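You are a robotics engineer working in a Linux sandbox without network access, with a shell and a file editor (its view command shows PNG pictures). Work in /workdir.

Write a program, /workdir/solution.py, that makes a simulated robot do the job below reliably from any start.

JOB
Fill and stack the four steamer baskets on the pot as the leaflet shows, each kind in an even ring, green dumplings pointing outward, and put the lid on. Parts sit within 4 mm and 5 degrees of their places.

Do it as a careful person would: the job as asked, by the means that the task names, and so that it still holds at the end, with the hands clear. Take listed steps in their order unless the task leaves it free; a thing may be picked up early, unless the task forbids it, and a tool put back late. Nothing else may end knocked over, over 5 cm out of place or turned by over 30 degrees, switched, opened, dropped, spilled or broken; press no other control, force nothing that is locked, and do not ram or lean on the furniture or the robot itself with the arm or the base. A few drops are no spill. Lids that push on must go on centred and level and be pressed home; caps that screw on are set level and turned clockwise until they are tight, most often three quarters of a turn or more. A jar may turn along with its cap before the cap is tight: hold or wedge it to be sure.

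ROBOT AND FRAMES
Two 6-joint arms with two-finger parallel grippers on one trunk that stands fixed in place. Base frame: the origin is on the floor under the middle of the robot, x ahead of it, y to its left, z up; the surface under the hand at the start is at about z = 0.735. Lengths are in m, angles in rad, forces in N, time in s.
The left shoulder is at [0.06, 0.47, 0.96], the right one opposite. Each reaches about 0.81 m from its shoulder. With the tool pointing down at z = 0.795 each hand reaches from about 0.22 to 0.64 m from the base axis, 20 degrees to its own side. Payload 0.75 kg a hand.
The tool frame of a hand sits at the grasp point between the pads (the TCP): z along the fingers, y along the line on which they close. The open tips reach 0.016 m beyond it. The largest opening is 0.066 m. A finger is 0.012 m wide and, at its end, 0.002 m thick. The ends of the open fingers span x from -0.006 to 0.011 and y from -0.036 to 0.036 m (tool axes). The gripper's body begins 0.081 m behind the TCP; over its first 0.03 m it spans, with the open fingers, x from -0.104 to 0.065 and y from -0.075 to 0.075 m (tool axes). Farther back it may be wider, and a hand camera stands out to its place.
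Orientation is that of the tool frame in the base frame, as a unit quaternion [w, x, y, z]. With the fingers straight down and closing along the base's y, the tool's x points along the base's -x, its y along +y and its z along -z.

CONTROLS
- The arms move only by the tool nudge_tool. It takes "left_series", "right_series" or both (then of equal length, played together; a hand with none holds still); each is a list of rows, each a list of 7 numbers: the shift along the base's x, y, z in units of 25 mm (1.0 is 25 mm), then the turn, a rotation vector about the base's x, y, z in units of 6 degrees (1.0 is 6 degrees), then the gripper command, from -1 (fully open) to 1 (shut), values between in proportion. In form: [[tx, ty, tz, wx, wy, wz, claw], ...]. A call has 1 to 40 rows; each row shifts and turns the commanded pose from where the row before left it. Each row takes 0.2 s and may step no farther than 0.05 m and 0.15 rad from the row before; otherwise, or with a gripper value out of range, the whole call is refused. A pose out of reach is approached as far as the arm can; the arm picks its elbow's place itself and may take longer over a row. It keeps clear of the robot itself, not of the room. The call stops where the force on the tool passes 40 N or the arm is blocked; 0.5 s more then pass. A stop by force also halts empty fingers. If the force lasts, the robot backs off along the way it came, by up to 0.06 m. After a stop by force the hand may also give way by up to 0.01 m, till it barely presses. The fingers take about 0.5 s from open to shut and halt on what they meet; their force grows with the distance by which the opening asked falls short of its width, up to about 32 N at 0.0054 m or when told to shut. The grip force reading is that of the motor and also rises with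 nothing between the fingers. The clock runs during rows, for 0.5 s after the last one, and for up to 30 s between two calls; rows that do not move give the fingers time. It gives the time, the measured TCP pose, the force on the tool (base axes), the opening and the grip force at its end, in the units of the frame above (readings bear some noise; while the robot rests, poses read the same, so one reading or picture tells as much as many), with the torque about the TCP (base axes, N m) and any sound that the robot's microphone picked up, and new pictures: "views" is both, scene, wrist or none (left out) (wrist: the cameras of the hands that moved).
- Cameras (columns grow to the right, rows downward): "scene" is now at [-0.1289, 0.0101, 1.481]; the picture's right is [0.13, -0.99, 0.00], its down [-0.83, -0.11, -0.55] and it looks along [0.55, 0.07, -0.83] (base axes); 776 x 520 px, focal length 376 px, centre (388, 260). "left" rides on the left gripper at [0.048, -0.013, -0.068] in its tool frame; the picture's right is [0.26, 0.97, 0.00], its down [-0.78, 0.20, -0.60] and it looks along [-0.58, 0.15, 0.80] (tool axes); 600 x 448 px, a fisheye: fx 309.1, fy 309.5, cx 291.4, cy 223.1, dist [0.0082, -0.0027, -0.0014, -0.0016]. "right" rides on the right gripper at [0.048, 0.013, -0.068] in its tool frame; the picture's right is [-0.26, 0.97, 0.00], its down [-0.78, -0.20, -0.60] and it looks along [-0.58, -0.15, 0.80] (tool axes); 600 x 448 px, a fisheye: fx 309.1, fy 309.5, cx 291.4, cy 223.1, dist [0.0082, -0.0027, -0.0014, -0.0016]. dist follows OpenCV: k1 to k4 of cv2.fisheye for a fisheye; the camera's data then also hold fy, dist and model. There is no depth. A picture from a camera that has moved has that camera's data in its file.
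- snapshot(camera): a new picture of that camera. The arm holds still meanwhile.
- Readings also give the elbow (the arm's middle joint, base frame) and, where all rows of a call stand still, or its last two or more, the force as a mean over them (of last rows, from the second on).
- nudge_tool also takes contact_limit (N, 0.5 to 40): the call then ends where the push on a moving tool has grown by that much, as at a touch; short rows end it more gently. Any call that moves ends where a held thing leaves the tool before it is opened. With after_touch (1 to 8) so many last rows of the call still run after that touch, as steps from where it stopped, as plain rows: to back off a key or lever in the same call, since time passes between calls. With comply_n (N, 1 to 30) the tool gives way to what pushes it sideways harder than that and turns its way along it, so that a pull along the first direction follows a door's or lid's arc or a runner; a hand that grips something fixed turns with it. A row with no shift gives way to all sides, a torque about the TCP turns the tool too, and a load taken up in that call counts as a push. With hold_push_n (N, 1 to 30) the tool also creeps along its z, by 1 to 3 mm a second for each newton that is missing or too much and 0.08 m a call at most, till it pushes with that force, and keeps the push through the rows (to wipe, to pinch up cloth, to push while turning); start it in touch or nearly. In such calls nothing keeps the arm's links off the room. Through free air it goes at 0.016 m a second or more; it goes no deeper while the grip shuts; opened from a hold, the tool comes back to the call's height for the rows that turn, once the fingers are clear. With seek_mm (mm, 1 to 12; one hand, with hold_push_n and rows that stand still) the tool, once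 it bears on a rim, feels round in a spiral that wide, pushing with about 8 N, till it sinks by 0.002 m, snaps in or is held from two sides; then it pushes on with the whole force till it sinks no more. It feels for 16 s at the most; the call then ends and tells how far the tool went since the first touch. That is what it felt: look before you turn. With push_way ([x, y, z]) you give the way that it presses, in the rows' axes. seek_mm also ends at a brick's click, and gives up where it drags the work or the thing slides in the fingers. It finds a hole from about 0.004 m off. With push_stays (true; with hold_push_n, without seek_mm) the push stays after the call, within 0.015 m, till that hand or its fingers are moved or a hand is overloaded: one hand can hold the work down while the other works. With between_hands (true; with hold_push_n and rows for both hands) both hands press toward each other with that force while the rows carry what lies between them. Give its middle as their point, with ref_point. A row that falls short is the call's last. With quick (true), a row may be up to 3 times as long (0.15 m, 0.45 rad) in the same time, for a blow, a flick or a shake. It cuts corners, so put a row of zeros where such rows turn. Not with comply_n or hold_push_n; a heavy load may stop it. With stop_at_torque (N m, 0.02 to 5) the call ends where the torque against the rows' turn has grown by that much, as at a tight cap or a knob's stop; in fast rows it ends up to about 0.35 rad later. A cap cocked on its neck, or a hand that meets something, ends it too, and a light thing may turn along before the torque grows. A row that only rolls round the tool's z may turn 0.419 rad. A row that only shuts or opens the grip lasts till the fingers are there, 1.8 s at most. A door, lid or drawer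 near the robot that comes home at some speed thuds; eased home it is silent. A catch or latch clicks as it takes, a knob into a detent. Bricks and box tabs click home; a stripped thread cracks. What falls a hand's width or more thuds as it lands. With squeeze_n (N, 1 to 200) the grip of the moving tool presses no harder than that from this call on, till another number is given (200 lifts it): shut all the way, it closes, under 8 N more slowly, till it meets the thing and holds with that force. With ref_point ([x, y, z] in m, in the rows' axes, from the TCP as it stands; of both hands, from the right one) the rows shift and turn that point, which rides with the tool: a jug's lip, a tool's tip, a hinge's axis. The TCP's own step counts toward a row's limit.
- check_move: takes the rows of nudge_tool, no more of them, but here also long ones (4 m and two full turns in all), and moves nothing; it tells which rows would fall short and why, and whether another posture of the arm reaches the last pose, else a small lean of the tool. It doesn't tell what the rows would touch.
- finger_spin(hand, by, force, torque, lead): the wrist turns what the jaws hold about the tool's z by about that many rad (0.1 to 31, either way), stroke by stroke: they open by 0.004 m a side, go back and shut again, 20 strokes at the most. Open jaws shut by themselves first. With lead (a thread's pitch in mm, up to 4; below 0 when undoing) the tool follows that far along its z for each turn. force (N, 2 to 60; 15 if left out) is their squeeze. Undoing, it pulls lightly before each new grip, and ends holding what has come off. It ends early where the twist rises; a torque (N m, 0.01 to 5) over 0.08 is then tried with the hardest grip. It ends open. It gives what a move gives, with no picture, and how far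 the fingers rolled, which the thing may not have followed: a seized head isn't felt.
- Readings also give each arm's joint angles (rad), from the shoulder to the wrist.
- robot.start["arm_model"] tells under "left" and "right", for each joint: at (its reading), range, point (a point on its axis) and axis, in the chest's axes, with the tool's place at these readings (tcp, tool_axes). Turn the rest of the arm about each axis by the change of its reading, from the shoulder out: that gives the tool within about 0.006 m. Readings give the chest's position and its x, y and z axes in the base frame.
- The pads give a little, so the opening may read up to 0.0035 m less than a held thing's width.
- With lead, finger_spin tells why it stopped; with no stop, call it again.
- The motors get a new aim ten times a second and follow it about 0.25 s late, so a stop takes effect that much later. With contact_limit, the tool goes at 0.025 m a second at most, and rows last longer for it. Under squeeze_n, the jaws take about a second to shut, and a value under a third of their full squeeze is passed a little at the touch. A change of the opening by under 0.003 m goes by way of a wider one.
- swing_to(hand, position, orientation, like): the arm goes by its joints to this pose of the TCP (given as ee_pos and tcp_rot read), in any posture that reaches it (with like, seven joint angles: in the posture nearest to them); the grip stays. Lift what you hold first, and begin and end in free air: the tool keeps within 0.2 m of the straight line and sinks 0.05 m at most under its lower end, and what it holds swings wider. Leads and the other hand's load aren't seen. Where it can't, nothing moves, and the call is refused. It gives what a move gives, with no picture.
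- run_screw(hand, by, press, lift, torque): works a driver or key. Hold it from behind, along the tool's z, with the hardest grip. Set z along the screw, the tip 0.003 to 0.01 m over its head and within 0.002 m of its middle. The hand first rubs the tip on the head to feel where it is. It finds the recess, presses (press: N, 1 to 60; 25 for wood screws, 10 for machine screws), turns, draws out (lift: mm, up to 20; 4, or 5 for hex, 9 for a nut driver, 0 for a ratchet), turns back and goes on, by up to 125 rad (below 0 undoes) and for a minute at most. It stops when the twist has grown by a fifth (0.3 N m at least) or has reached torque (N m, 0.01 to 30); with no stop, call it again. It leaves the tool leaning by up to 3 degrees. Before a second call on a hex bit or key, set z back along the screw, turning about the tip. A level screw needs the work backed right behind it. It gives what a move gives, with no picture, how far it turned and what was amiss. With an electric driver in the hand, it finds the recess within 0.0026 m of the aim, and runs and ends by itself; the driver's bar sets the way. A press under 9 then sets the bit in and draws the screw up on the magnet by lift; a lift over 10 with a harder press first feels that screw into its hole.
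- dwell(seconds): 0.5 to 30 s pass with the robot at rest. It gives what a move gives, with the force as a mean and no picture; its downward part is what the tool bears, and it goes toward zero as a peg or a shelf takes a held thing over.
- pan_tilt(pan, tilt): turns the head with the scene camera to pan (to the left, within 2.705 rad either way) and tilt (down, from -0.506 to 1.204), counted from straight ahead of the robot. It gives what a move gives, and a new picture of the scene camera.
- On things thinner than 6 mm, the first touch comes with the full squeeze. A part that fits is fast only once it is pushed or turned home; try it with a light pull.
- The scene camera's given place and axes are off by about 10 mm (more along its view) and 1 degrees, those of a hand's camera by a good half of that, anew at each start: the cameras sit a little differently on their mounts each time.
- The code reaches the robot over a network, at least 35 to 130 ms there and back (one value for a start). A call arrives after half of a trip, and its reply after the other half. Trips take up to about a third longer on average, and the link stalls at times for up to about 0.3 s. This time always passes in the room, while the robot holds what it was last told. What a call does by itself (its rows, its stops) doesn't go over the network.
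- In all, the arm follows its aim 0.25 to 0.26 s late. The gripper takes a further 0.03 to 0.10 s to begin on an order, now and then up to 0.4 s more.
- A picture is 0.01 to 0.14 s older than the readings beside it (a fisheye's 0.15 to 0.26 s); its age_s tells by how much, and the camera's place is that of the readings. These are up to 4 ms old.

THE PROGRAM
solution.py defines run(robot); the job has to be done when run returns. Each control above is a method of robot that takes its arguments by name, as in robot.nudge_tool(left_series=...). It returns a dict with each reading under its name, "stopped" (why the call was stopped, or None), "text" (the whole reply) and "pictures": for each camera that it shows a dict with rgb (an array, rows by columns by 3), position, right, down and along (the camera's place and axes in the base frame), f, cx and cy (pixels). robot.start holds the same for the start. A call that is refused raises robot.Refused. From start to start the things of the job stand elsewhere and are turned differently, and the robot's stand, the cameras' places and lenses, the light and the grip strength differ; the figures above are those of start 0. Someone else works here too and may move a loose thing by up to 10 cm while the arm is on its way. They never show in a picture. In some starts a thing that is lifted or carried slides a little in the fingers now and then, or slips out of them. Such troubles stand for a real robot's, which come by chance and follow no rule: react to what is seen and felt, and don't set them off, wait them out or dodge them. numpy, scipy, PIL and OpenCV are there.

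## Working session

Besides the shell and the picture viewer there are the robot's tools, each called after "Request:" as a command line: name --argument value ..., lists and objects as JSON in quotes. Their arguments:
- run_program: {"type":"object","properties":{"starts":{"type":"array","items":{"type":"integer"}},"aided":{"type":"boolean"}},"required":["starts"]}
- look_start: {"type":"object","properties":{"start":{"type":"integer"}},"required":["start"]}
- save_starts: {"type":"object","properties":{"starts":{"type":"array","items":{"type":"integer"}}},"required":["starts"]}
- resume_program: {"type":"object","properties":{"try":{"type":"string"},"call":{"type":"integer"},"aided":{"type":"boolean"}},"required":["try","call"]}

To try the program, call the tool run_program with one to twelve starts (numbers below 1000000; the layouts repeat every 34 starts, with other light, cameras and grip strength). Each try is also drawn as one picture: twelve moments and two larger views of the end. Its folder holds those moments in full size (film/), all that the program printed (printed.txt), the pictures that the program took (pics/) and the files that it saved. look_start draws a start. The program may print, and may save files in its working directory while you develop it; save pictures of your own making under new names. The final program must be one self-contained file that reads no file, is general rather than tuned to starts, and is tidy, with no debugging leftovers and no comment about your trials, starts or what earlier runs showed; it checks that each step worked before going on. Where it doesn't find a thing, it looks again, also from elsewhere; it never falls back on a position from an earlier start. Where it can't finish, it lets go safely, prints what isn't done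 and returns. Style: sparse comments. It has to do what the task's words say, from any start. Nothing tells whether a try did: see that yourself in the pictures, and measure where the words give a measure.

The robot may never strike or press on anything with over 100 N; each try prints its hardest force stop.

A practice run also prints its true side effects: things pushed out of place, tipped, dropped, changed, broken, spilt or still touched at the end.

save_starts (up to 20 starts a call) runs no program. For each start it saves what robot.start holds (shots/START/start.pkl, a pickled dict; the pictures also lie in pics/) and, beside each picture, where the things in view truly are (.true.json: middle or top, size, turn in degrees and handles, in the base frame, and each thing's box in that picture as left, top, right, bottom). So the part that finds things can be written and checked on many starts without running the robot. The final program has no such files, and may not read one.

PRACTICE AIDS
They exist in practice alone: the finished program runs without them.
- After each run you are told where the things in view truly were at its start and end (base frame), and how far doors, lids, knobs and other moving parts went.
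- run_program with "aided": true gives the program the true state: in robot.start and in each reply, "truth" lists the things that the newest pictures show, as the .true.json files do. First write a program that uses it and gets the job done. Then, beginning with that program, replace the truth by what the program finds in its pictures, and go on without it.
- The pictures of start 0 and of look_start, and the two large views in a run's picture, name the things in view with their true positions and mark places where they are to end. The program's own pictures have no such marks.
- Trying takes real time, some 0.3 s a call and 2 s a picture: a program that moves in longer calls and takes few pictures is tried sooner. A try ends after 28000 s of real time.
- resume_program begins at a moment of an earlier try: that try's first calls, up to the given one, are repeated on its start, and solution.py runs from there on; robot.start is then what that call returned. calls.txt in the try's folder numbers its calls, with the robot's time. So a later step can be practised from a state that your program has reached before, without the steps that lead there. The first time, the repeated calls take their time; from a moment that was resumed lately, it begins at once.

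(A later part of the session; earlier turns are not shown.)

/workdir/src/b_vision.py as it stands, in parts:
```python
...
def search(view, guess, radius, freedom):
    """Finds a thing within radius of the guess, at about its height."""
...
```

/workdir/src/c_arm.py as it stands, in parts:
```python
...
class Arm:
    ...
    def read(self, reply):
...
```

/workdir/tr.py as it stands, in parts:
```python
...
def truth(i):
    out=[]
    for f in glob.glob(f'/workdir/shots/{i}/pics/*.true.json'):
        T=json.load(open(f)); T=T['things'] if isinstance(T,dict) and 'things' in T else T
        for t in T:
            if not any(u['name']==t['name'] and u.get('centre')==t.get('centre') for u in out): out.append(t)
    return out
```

```bash
cd /workdir; sed -n 22,70p runs/030_start9/trace.txt | cut -c1-200; cat runs/030_start9/printed.txt | head -20; ls runs/030_start9 runs/030_start9/dbg | head -40; cat dv.py
```

```text
    85 c32 move_vessel basket(375.8 304.4 802.3 y-53.0 t0.2) basket(553.7 304.0 802.0 y21.6 t0.3)
    85 c32   look_down_on basket(553.7 304.0 802.0 y21.6 t0.3)
    91 c33     mv l n1 to 536.4 314.0 892.0 err[-4.0 0.5 -4.0] rot0.7 F[-8 2 1] w66.0 q4,5,6[-0.1 1.3 -0.2] calls1
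    91 c34     fit v34 basket q0.95 s0.84 d[0.2 -0.3 -0.3] t0.2
    91 c34     -> basket(553.9 303.7 801.7 y20.9 t0.2)
    91 c34   pick_vessel basket(375.8 304.4 802.3 y-53.0 t0.2) 553.9 303.7 849.7 ..
    91 c34     look_down_on basket(375.8 304.4 802.3 y-53.0 t0.2)
    93 c35       mv l n1 to 361.7 318.6 892.3 err[2.3 -0.9 3.4] rot0.6 F[6 -4 -1] w66.0 q4,5,6[-0.1 1.0 -0.4] calls1
    93 c36       fit v36 basket q0.89 s0.83 d[0.2 -0.3 -0.0] t0.1
    93 c36       -> basket(376.0 304.1 802.3 y-53.2 t0.1)
    96 c37     mv l n1 to 305.3 276.3 842.2 err[0.4 0.0 -0.6] rot0.2 F[2 -0 4] w27.9 q4,5,6[-0.1 0.8 -0.6] calls1
    96 c38     fit v38 basket q0.93 s0.76 d[0.2 0.0 0.3] t0.2
    98 c39     mv l n2 to 305.5 276.4 792.5 err[-0.4 -0.4 -0.4] rot0.3 F[0 -0 2] w27.9 q4,5,6[-0.1 0.6 -0.6] calls1
    98 c39     take l basket(376.2 304.2 802.5 y-53.2 t0.1)
    99 c40       -> width 7.1 force 32.8
   101 c41     mv l n1 to 305.5 276.4 822.5 err[0.1 -0.1 0.9] rot0.5 F[-0 -0 -6] w7.1 q4,5,6[-0.1 0.7 -0.6] calls1
   101 c41   put_vessel basket(553.9 303.7 801.7 y20.9 t0.2) ..
   104 c42     mv l n3 to 480.5 284.2 861.1 err[-0.4 -0.1 -2.7] rot0.6 F[-6 3 -2] w7.1 q4,5,6[-0.1 1.1 -0.9] calls1
   104 c43     check_hold l v43
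   104 c43       fit v43 basket q0.44 s0.21 d[0.2 0.2 -1.0] t1.2
   104 c43       fit v43 basket q0.47 s0.23 d[1.5 1.8 -5.1] t4.7
   104 c43       fit v43 basket q0.50 s0.24 d[3.4 -3.6 -4.6] t6.4
   104 c43       -> -0.4 76.0 -10.5 rot[0.0 0.0 0.0] was -0.4 76.0 -10.5
   104 c44     fit v44 basket q0.00 s0.00 d[0.0 0.0 0.0] t0.2
   109 c48     mv l n2 to 480.5 284.2 848.1 err[0.8 0.4 0.4] rot0.4 F[2 0 1] w7.1 q4,5,6[-0.1 1.0 -0.9] calls4
   112 c49     mv l n1 to 480.5 284.2 838.1 err[-0.3 -0.8 1.8] rot0.4 F[1 0 6] w7.7 q4,5,6[-0.1 1.0 -0.9] calls1
   112 c49     let_go l 0.024
   115 c51     mv l n1 to 480.5 284.2 884.1 err[0.6 -0.6 0.0] rot0.5 F[0 0 -4] w23.9 q4,5,6[-0.1 1.1 -0.9] calls1
   115 c51   look_down_on basket(553.6 303.0 850.6 y-60.0 t0.4)
   117 c52     mv l n1 to 548.4 322.4 940.6 err[-0.1 0.8 -0.0] rot0.4 F[-8 3 -2] w66.0 q4,5,6[-0.1 1.4 -1.1] calls1
   117 c53     fit v53 basket q0.22 s0.84 d[-3.6 -3.9 -0.6] t0.2
   117 c53     fit v53 basket q0.26 s0.86 d[-0.9 -0.2 -1.5] t3.6
   117 c53     fit v53 basket q0.75 s0.74 d[-0.0 -0.0 -0.0] t0.3
   120 c54     mv l n1 to 611.4 335.0 891.9 err[-0.7 -0.2 -0.3] rot0.4 F[-12 3 -1] w66.0 q4,5,6[-0.1 1.5 -0.1] calls1
   120 c55     fit v55 basket q0.76 s0.84 d[0.1 -0.1 -0.4] t0.2
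   120 c55     fit v55 basket q0.76 s0.84 d[0.0 0.0 0.0] t0.2
   120 c55     -> basket(707.0 310.9 801.4 y28.2 t0.2)
   120 c55   EXC Mishap("the basket doesn't sit in the basket")
   120 c55 recover 
   123 c57   mv l n1 to 597.6 338.1 941.6 err[0.1 0.1 -4.9] rot0.6 F[1 -0 -4] w66.0 q4,5,6[-0.1 1.6 -0.1] calls1
   128 c59   mv l n1 to 330.0 510.0 1100.0 err[-0.1 -0.9 11.1] rot1.2 F[4 -0 3] w66.0 q4,5,6[-0.1 1.7 -0.2] calls1
   128 c59 move_vessel basket(707.0 310.9 801.4 y28.2 t0.2) basket(553.9 303.7 801.7 y20.9 t0.2)
   128 c59   look_down_on basket(553.9 303.7 801.7 y20.9 t0.2)
   131 c60     mv l n1 to 536.6 313.7 891.7 err[-1.7 0.6 -5.0] rot0.8 F[-8 4 -0] w66.0 q4,5,6[-0.1 1.3 -0.2] calls1
   131 c61     fit v61 basket q0.42 s0.78 d[-4.3 0.6 6.7] t1.0
   131 c61     fit v61 basket q0.45 s0.78 d[0.6 -0.4 4.1] t1.6
   135 c62     mv l n1 to 330.0 510.0 1100.0 err[1.0 1.0 4.5] rot0.8 F[0 -0 -4] w66.0 q4,5,6[-0.1 1.7 -0.2] calls1
   135 c63     fit v63 basket q0.55 s1.00 d[-5.9 0.6 -1.5] t2.8
   135 c63     fit v63 basket q0.76 s1.00 d[-1.6 1.4 0.2] t8.9
move_vessel: the basket doesn't sit in the basket
move_vessel: the basket isn't in sight
move_vessel: the basket isn't in sight
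move_vessel: the basket isn't in sight
move_vessel: the basket isn't in sight
FAILED at bringing the pot within reach GiveUp("the basket isn't in sight")
runs/030_start9:
calls.txt
dbg
film
film.png
pics
printed.txt
solution.py
state0.pkl
state1.pkl
trace.txt
truth.pkl

runs/030_start9/dbg:
0004_food.pkl
0034_spot.pkl
0036_spot.pkl
0038_pick_vessel.pkl
0043_check_hold.pkl
0044_check_host.pkl
0053_spot.pkl
0055_spot.pkl
0061_spot.pkl
0063_spot.pkl
0065_spot.pkl
0067_spot.pkl
0069_spot.pkl
0071_spot.pkl
0073_spot.pkl
0075_spot.pkl
0079_spot.pkl
0081_spot.pkl
0083_spot.pkl
0085_spot.pkl
0087_spot.pkl
0089_spot.pkl
0091_spot.pkl
0093_spot.pkl
0097_spot.pkl
0099_spot.pkl
from dev import *
def kept(f):
    D=pickle.load(open(f,'rb')); pic=dict(D['pic'],rgb=cv2.imdecode(D['pic']['rgb'],1)); v=View(pic,D['pose']); v.hidden=cv2.imdecode(D['hidden'],0).astype(np.float32)
    return v,[Thing(*t) for t in D['things']]
if __name__=='__main__':
    d=glob.glob(f'/workdir/runs/{sys.argv[1]}')[0]; sc=float(sys.argv[2]); ims=[]
    for n in sys.argv[3:]:
        for f in sorted(glob.glob(f'{d}/dbg/{int(n):04d}_*.pkl' if n.isdigit() else f'{d}/dbg/*_{n}.pkl')):
            v,T=kept(f); ims.append(lab(show(v,T[1:] if len(T)==2 and T[0].kind==T[1].kind else T,sc,mask=False),f.split('/')[-1][:-4]))
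    sheet(ims,min(len(ims),int(1900/ims[0].shape[1])))
def job_of(d,n=1):
    import io
    class U(pickle.Unpickler):
        def persistent_load(s,n): return None if n=='view' else type('R',(),{}) if n=='_Robot' else getattr(S,n)
    return U(io.BytesIO(pickle.load(open(f'{d}/state{n}.pkl','rb'))[2])).load()
def tool_of(arm,v):
    R=v.axes@(turn(arm.errors[12:])@arm.eye_axes).T; return v.eye-R@arm.eye,R
```

```bash
cd /workdir; cat tmp/exp_cone.py | cut -c1-260; cat tmp/exp_phase.py | cut -c1-260; for r in runs/00[5-9]* runs/01*; do if grep -q "cap \|sq" $r/printed.txt 2>/dev/null; then echo $r; fi; done | head -20
```

```text
class Done(Exception): pass
def experiment(job):
    arm=job.right; N=[0]
    if not job.pot: job.survey()
    def gone():
        arm.shoot(); n=sum((t.get('centre') or [0,0,0])[2]<-1 for t in _T['truth']); b=n>N[0]; N[0]=max(n,N[0]); return b
    def W(w,sq):
        t=_T['t']; arm.set_fingers(w/1000,squeeze_n=sq); return '%.1f/%.1f'%(arm.width*1000,_T['reply']['right_grip_force']),_T['t']-t
    for piece,plan in zip(sorted(job.room.of_kind('cone'),key=lambda t:-t.p[1]),PLANS):
        def take(*a):
            out=[]; p,R=arm.p,arm.R
            for k in range(REPEAT):
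                r=[W(*x) for x in plan]; out.append('>'.join(x[0] for x in r))
                if k==1: out.append('(%s s)'%' '.join('%.1f'%x[1] for x in r))
                if gone(): out.append('BROKE'); break
                W(45,plan[-1][1]); arm.move((p+R[:,1]*0.001*(-1)**k,level(0.06*(k+1))@R))
            print(plan,' '.join(out)); arm.set_fingers(0.055); raise Done
        job.take=take
        try: job.pick(arm,piece)
        except Done: arm.move((arm.p+0.06*UP,arm.R))
class Done(Exception): pass
def experiment(job):
    arm=job.right; N=[0]; rng=np.random.default_rng(1)
    def rows(ws,sq=200):
        r=job.robot.nudge_tool(right_series=[[0]*6+[1-2*w/66] for w in ws],squeeze_n=sq); arm.read(r); arm.aim_fingers(ws[-1]/1000); return '%.2f'%(arm.width*1000)
    rows([66]*3)
    print('rev1',[ (rows([30,46,46,46])) for k in range(6)])
    print('rev2',[ (rows([66,46,46,46])) for k in range(6)])
    print('rev3',[ (rows([0,46,46,46])) for k in range(6)])
    print('rev4',[ (rows([42,50,46,46,46])) for k in range(6)])
    print('small',[ (rows([46+(k%2)*1.3]*3)) for k in range(6)])
    print('full',[ (rows([66]*3),rows([46]*3)) for k in range(4)])
    print('shut',[ (sq,rows([0]*3,sq),rows([46]*3)) for sq in (1,2,4,7,10,15,20,200)])
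    print('part',[ (w,rows([w]*3),rows([46]*3)) for w in (0.3,0.6,1,1.5)])
    print('caprev',[ (rows([30,46,46,46],2),rows([52]*3)) for k in range(4)])
    def gone():
        arm.shoot(); n=sum((t.get('centre') or [0,0,0])[2]<-1 for t in _T['truth']); b=n>N[0]; N[0]=max(n,N[0]); return b
    def S(piece):
        tip=(arm.p+arm.R[:,2]*0.016-piece.p)[2]*1000; r=_T['reply']
        return '%.1f:%.1f/%.1f'%(tip,arm.width*1000,r['right_grip_force'])
    def where(piece):
        arm.shoot(); return str([(t['centre'],t['tilt']) for t in _T['truth'] if 'cone' in t['name'] and apart(t['centre'],piece.p)<0.02])
    for piece,(w0,cap) in zip(sorted(job.room.of_kind('cone'),key=lambda t:-t.p[1]),PLANS):
        def descend(arm,above,pose):
            arm.move(*job.room.route(arm,*above),raised(pose,0.014),pace=0.02,exact=True)
            out=[]
            for k in range(16):
                arm.set_fingers(w0/1000); out.append(S(piece))
                if _T['reply']['right_grip_force']>0.9: break
                arm.set_fingers(0.043); arm.move(raised(pose,0.013-0.001*k),pace=0.004)
            p=arm.p
            arm.move((arm.p+0.04*UP,arm.R),pace=0.01); out.append('UP '+S(piece)+where(piece))
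            arm.move((arm.p,level(0.8)@arm.R),(arm.p+(0,0.05,0),arm.R),(arm.p,arm.R)); out.append(S(piece)+where(piece))
            arm.move((p+0.001*UP,arm.R),pace=0.005); out.append('DOWN '+S(piece))
            if cap:
                arm.set_fingers(0,squeeze_n=cap); out.append('cap '+S(piece))
            if gone(): out.append('BROKE')
            print(w0,' '.join(out)); arm.set_fingers(0.055); arm.set_fingers(0.055,squeeze_n=200); raise Done
        job.descend=descend
        try: job.pick(arm,piece)
        except Done: arm.move((arm.p+0.06*UP,arm.R))
```

```bash
cd /workdir; python3 dv.py 030_start9 1 36 43 44 53 55 63; grep -l "PLANS" runs/*/solution.py | while read f; do d=$(dirname $f); echo $d; grep "^PLANS" $f | cut -c1-200; cut -c1-200 $d/printed.txt | head -5; done 2>/dev/null | head -60
```

```text
runs/022_start0
[(38.2, 2), (0, 2)] 39.0/0.1>23.7/1.9 BROKE
[(38.6, 2), (0, 2)] 38.7/1.2>38.7/1.1 39.1/0.4>31.9/1.2 (1.1 5.9 s) BROKE
[(38.3, 200), (0, 1)] 38.5/0.0>24.8/3.4 BROKE
runs/024_start0
PLANS=[37,36,35,34]
37 20.3:37.0/0.0/-1 17.2:37.0/0.0/2 16.1:37.0/0.1/2 15.1:37.0/0.1/2 14.1:37.0/0.1/2 13.3:37.0/0.1/3 12.9:37.0/0.1/1 11.8:37.0/0.7/2 11.1:37.0/0.3/1 10.0:37.0/0.1/2 9.3:37.0/0.1/2 9.3:37.0/0.2/2 8.5:37
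36 21.4:35.8/0.0/-0 16.6:35.8/0.6/4 16.3:36.0/1.0/5 15.9:36.3/1.2/7 15.8:36.3/1.7/7 14.0:36.7/3.1/6 13.6:36.7/2.6/6 13.1:36.7/2.7/6 12.5:36.7/3.6/6 11.1:37.0/4.0/8 10.3:37.0/3.9/7 9.3:37.2/4.6/8 8.9:3
35 21.3:34.9/0.1/0 17.5:35.2/0.8/5 17.1:35.2/1.2/4 13.0:35.5/0.1/2 12.3:35.5/0.0/3 11.8:35.5/0.1/2 11.4:35.5/0.1/2 11.3:35.5/0.8/5 11.2:35.5/1.2/8 11.0:35.7/1.1/10 10.9:35.8/1.3/12 10.9:35.8/1.3/12 10
34 19.1:33.6/0.0/-2 18.3:33.8/0.4/2 18.0:33.9/0.5/3 17.3:34.0/1.4/5 17.0:34.2/1.7/6 16.4:34.5/3.4/8 15.9:34.9/3.9/8 14.7:34.9/4.3/7 14.5:34.9/4.7/8 14.0:35.1/5.2/10 13.1:35.4/5.7/10 12.6:35.5/6.1/12 1
runs/025_start0
PLANS=[(37,0),(37,2),(37,2),(37,3)]
rev1 ['46.00', '46.00', '46.00', '46.00', '46.00', '46.00']
rev2 ['46.00', '46.00', '46.00', '46.00', '46.00', '46.00']
rev3 ['46.00', '45.70', '45.70', '45.70', '46.20', '46.20']
rev4 ['46.00', '46.00', '46.20', '46.20', '46.40', '46.40']
small ['46.40', '47.30', '46.20', '47.30', '46.00', '47.10']
```

View /workdir/tmp/a.png

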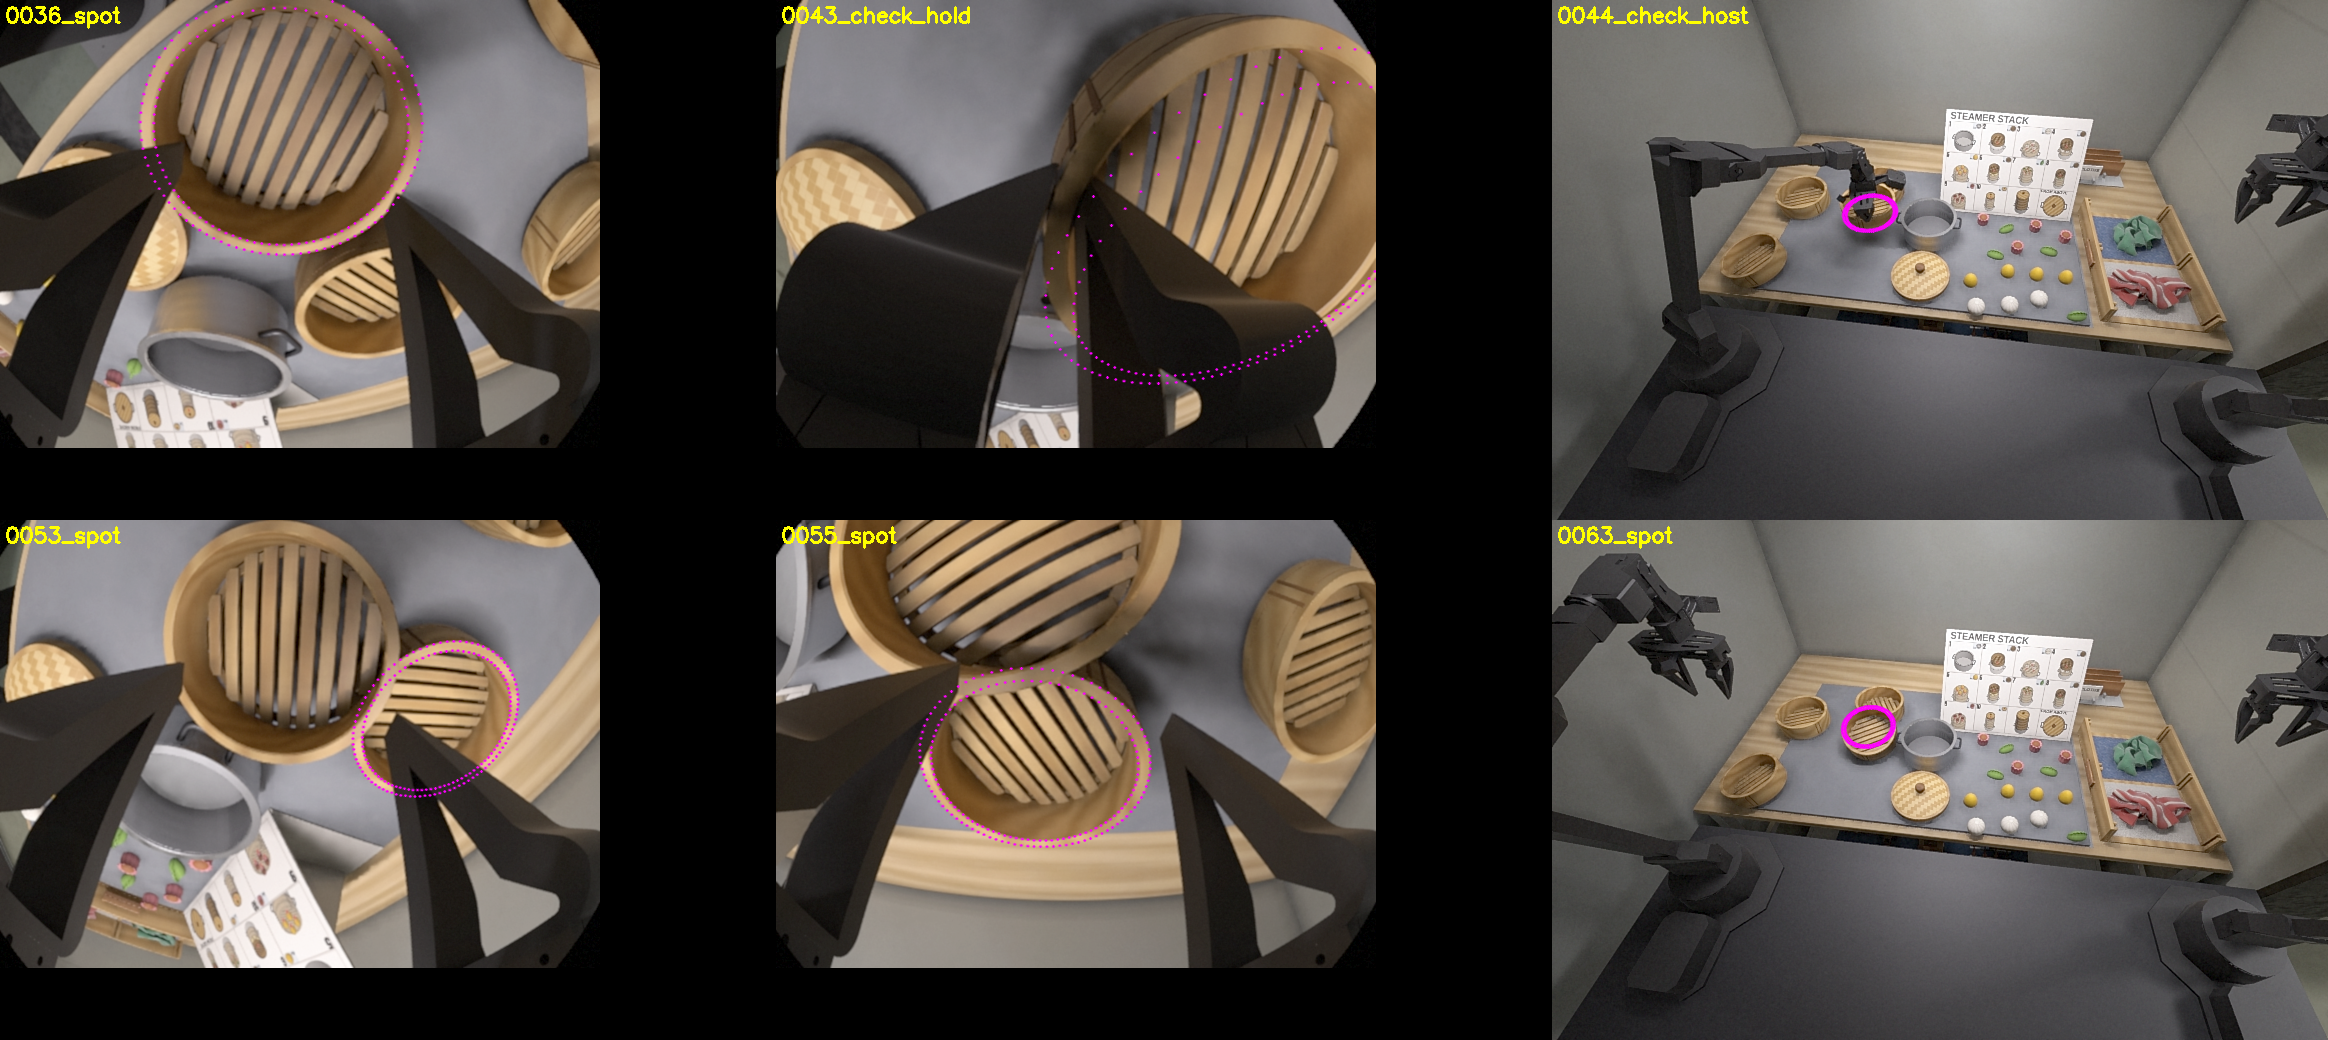

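```bash
cd /workdir; cat > tmp/tt.py <<'E'
import pickle,sys
def load(run):
    f=open(f'/workdir/runs/{run}/truth.pkl','rb'); out=[]
    while True:
        try: out.append(pickle.load(f))
        except EOFError: return out
if __name__=='__main__':
    for c,T in load(sys.argv[1]):
        if int(sys.argv[3])<=c<=int(sys.argv[4]):
            print(c,' | '.join('%s %s t%s y%s'%(t['name'][-10:],t.get('centre') or t.get('top'),t.get('tilt'),t.get('turn',t.get('yaw'))) for t in T if sys.argv[2] in t['name']))
E
python3 tmp/tt.py 030_start9 basket 36 56 | cut -c1-330; python3 -c "
import sys; sys.path.insert(0,'tmp')
from tt import load
print([t for t in load('030_start9')[5][1]][0])"; sed -n 38,50p runs/030_start9/calls.txt | cut -c1-250
```

```text
36 mer basket [0.358, 0.588, 0.773] t9 y-37.0 | mer basket [0.378, 0.307, 0.774] t0 y-53.0 | mer basket [0.621, 0.549, 0.774] t0 y116.0 | mer basket [0.556, 0.307, 0.774] t0 y21.0
37 mer basket [0.358, 0.588, 0.773] t9 y-37.0 | mer basket [0.378, 0.307, 0.774] t0 y-53.0 | mer basket [0.621, 0.549, 0.774] t0 y116.0 | mer basket [0.556, 0.307, 0.774] t0 y21.0
38 mer basket [0.358, 0.588, 0.773] t9 y-37.0 | mer basket [0.378, 0.307, 0.774] t0 y-53.0 | mer basket [0.621, 0.549, 0.774] t0 y116.0 | mer basket [0.556, 0.307, 0.774] t0 y21.0
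39 mer basket [0.358, 0.588, 0.773] t9 y-37.0 | mer basket [0.378, 0.307, 0.774] t0 y-53.0 | mer basket [0.621, 0.549, 0.774] t0 y116.0 | mer basket [0.556, 0.307, 0.774] t0 y21.0
40 mer basket [0.358, 0.588, 0.773] t9 y-37.0 | mer basket [0.378, 0.307, 0.775] t0 y-53.0 | mer basket [0.621, 0.549, 0.774] t0 y116.0 | mer basket [0.556, 0.307, 0.774] t0 y21.0
41 mer basket [0.358, 0.588, 0.773] t9 y-37.0 | mer basket [0.378, 0.306, 0.789] t1 y-55.0 | mer basket [0.621, 0.549, 0.774] t0 y116.0 | mer basket [0.556, 0.307, 0.774] t0 y21.0
42 mer basket [0.358, 0.588, 0.773] t9 y-37.0 | mer basket [0.556, 0.306, 0.824] t1 y-62.0 | mer basket [0.621, 0.549, 0.774] t0 y116.0 | mer basket [0.704, 0.314, 0.774] t0 y29.0
43 mer basket [0.358, 0.588, 0.773] t9 y-37.0 | mer basket [0.556, 0.306, 0.824] t1 y-62.0 | mer basket [0.621, 0.549, 0.774] t0 y116.0 | mer basket [0.704, 0.314, 0.774] t0 y29.0
44 mer basket [0.358, 0.588, 0.773] t9 y-37.0 | mer basket [0.556, 0.306, 0.824] t1 y-62.0 | mer basket [0.621, 0.549, 0.774] t0 y116.0 | mer basket [0.704, 0.314, 0.774] t0 y29.0
45 mer basket [0.358, 0.588, 0.773] t9 y-37.0 | mer basket [0.558, 0.307, 0.819] t3 y-62.0 | mer basket [0.621, 0.549, 0.774] t0 y116.0 | mer basket [0.708, 0.314, 0.774] t0 y28.0
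46 mer basket [0.358, 0.588, 0.773] t9 y-37.0 | mer basket [0.558, 0.307, 0.819] t3 y-62.0 | mer basket [0.621, 0.549, 0.774] t0 y116.0 | mer basket [0.708, 0.315, 0.774] t0 y29.0
47 mer basket [0.358, 0.588, 0.773] t9 y-37.0 | mer basket [0.558, 0.306, 0.819] t3 y-62.0 | mer basket [0.621, 0.549, 0.774] t0 y116.0 | mer basket [0.708, 0.315, 0.774] t0 y29.0
48 mer basket [0.358, 0.588, 0.773] t9 y-37.0 | mer basket [0.558, 0.306, 0.819] t3 y-62.0 | mer basket [0.621, 0.549, 0.774] t0 y116.0 | mer basket [0.708, 0.315, 0.774] t0 y29.0
49 mer basket [0.358, 0.588, 0.773] t9 y-37.0 | mer basket [0.558, 0.306, 0.815] t6 y-62.0 | mer basket [0.621, 0.549, 0.774] t0 y116.0 | mer basket [0.709, 0.314, 0.774] t0 y29.0
50 mer basket [0.358, 0.588, 0.773] t9 y-37.0 | mer basket [0.555, 0.306, 0.796] t20 y-63.0 | mer basket [0.621, 0.549, 0.774] t0 y116.0 | mer basket [0.709, 0.314, 0.774] t0 y29.0
51 mer basket [0.358, 0.588, 0.773] t9 y-37.0 | mer basket [0.555, 0.306, 0.796] t20 y-63.0 | mer basket [0.621, 0.549, 0.774] t0 y116.0 | mer basket [0.709, 0.314, 0.774] t0 y29.0
52 mer basket [0.358, 0.588, 0.773] t9 y-37.0 | mer basket [0.555, 0.306, 0.796] t20 y-63.0 | mer basket [0.621, 0.549, 0.774] t0 y116.0 | mer basket [0.709, 0.314, 0.774] t0 y29.0
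53 mer basket [0.358, 0.588, 0.773] t9 y-37.0 | mer basket [0.555, 0.306, 0.796] t20 y-63.0 | mer basket [0.621, 0.549, 0.774] t0 y116.0 | mer basket [0.709, 0.314, 0.774] t0 y29.0
54 mer basket [0.358, 0.588, 0.773] t9 y-37.0 | mer basket [0.555, 0.306, 0.796] t20 y-63.0 | mer basket [0.621, 0.549, 0.774] t0 y116.0 | mer basket [0.709, 0.314, 0.774] t0 y29.0
55 mer basket [0.358, 0.588, 0.773] t9 y-37.0 | mer basket [0.555, 0.306, 0.796] t20 y-63.0 | mer basket [0.621, 0.549, 0.774] t0 y116.0 | mer basket [0.709, 0.314, 0.774] t0 y29.0
56 mer basket [0.358, 0.588, 0.773] t9 y-37.0 | mer basket [0.555, 0.306, 0.796] t20 y-63.0 | mer basket [0.621, 0.549, 0.774] t0 y116.0 | mer basket [0.709, 0.314, 0.774] t0 y29.0
{'name': 'steamer pot', 'centre': [0.542, 0.125, 0.784], 'size': [0.199, 0.164, 0.075], 'yaw': -90.0, 'tilt': 0, 'foot_top_z': [0.747, 0.822]}
38 95.8 s snapshot
39 97.8 s nudge_tool
40 99.3 s nudge_tool
41 101.3 s nudge_tool
42 104.2 s nudge_tool
43 104.3 s snapshot
44 104.5 s snapshot
45 106.1 s nudge_tool
46 107.1 s nudge_tool
47 108.2 s nudge_tool
48 109.2 s nudge_tool
49 111.5 s nudge_tool
50 112.9 s nudge_tool
```

```bash
cd /workdir; python3 - <<'E'
import re,glob,numpy as np
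for f in sorted(glob.glob('runs/02[89]_start*/trace.txt')+glob.glob('runs/030_start*/trace.txt')):
    L=open(f).read().split('\n'); n=0; out=[]
    for i,l in enumerate(L):
        m=re.search(r'-> (\S+) (\S+) (\S+) rot\[(.*)\] was (\S+) (\S+) (\S+)',l)
        if m:
            n+=1; a=np.array(m.group(1,2,3),float)-np.array(m.group(5,6,7),float); r=np.array(m.group(4).split(),float)
            q=re.search(r'(\w+) q([\d.]+)',L[i-1])
            if np.abs(a).max()>3.5 or np.abs(r).max()>6 or float(q.group(2))<0.6: out.append('%s %s q%s d%s r%s'%(l.split()[1],q.group(1),q.group(2),a.round(),r.round()))
        if '!!' in l and 'None' not in l: out.append(l.strip()[:90])
    print(f.split('/')[1],n,out)
E
```

```text
028_start0 0 []
028_start24 0 []
028_start3 0 []
028_start9 0 []
029_start0 6 ['c45 basket q0.54 d[-3.  1. -0.] r[-0. -0.  2.]', 'c64 lid q0.65 d[-9. -6.  1.] r[-4.  4. -0.]', 'c74 lid q0.67 d[-2. -4.  3.] r[-8.  5. -0.]', 'c94 lid q0.74 d[-0. -4.  4.] r[-1. -4. -0.]', 'c124 lid q0.74 d[-1. -5.  4.] r[-1. -3.  0.]', 'c148 lid q0.74 d[ 1. -5.  5.] r[-2. -4.  0.]']
029_start13 0 []
029_start2 0 []
029_start20 8 ['c100 basket q0.93 d[-4. -1.  1.] r[-0.  0.  3.]', 'c230 basket q0.31 d[-0. -2.  1.] r[ 1. -0.  1.]', 'c241 basket q0.39 d[-4. -8.  0.] r[0. 0. 4.]']
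029_start24 1 ['c50 basket q0.41 d[-4.  0.  2.] r[-1.  1.  7.]', '123 c57   !! stopped in row 6 (left hand): the held thing left the tool; the commanded pos']
029_start32 6 ['c45 basket q0.42 d[-2. -0.  0.] r[-0. -0. -2.]', 'c65 lid q0.87 d[ 8.  6. -2.] r[ 4. -8. -0.]', 'c92 lid q0.75 d[-2. -3.  4.] r[-2. -3.  0.]', 'c115 lid q0.73 d[-2. -4.  4.] r[-2. -2. -0.]', 'c138 lid q0.77 d[-2. -4.  4.] r[-1. -2.  0.]', 'c163 lid q0.72 d[-1. -3.  4.] r[-1. -2.  0.]']
029_start4 6 ['c46 basket q0.45 d[-5. -1. -0.] r[1. 0. 4.]', 'c69 lid q0.44 d[-3. -6.  4.] r[-2. -3.  0.]', 'c90 lid q0.47 d[-2. -6.  4.] r[-2. -2.  0.]', 'c114 lid q0.52 d[-2. -2.  4.] r[2. 1. 0.]', 'c137 lid q0.49 d[-2. -4.  4.] r[-2. -2. -0.]', 'c161 lid q0.61 d[-2. -2.  4.] r[ 2.  1. -0.]']
029_start9 5 ['c45 basket q0.93 d[-6.  2. -2.] r[-2. -2. -5.]', 'c56 basket q0.90 d[-6.  2. -2.] r[-2. -2. -5.]', 'c66 basket q0.94 d[-5.  2. -1.] r[-2. -3. -5.]', 'c77 basket q0.93 d[-5.  2.  0.] r[-2. -8. -7.]', 'c86 basket q0.80 d[-4.  1.  2.] r[-1. -9. -6.]']
030_start0 23 ['c47 basket q0.63 d[-2.  0.  0.] r[-0.  2. -8.]']
030_start13 25 ['c44 basket q0.42 d[-0.  0. -1.] r[ 0.  0. -0.]', 'c115 basket q0.40 d[-0.  0. -0.] r[0. 0. 0.]', 'c136 basket q0.32 d[-1.  0. -1.] r[ 0.  0. -0.]', 'c988 basket q0.86 d[ 4. -0.  1.] r[ 0. -1. -5.]', 'c1181 basket q1.00 d[ 5. -0.  1.] r[-0. -1. -4.]']
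030_start2 23 ['c163 bun q0.93 d[ 1.  0. -6.] r[-0. -0. -0.]', 'c866 basket q0.93 d[ 5. -0.  0.] r[-0. -2. -4.]', 'c1048 basket q0.51 d[ 3. -0.  1.] r[-0. -1. -2.]']
030_start20 10 ['c173 bun q0.96 d[ 4.  0. -3.] r[-0. -0. -0.]']
030_start24 7 ['c44 basket q0.56 d[3. 0. 1.] r[ 0. -0. -2.]']
030_start32 10 ['c110 basket q0.32 d[-0.  0. -0.] r[0. 0. 0.]']
030_start4 7 ['c69 lid q0.48 d[ 0. -0.  1.] r[ 0. -1. -0.]', 'c243 basket q0.42 d[0. 0. 1.] r[-0.  0.  0.]']
030_start9 1 ['c43 basket q0.50 d[0. 0. 0.] r[0. 0. 0.]']
```

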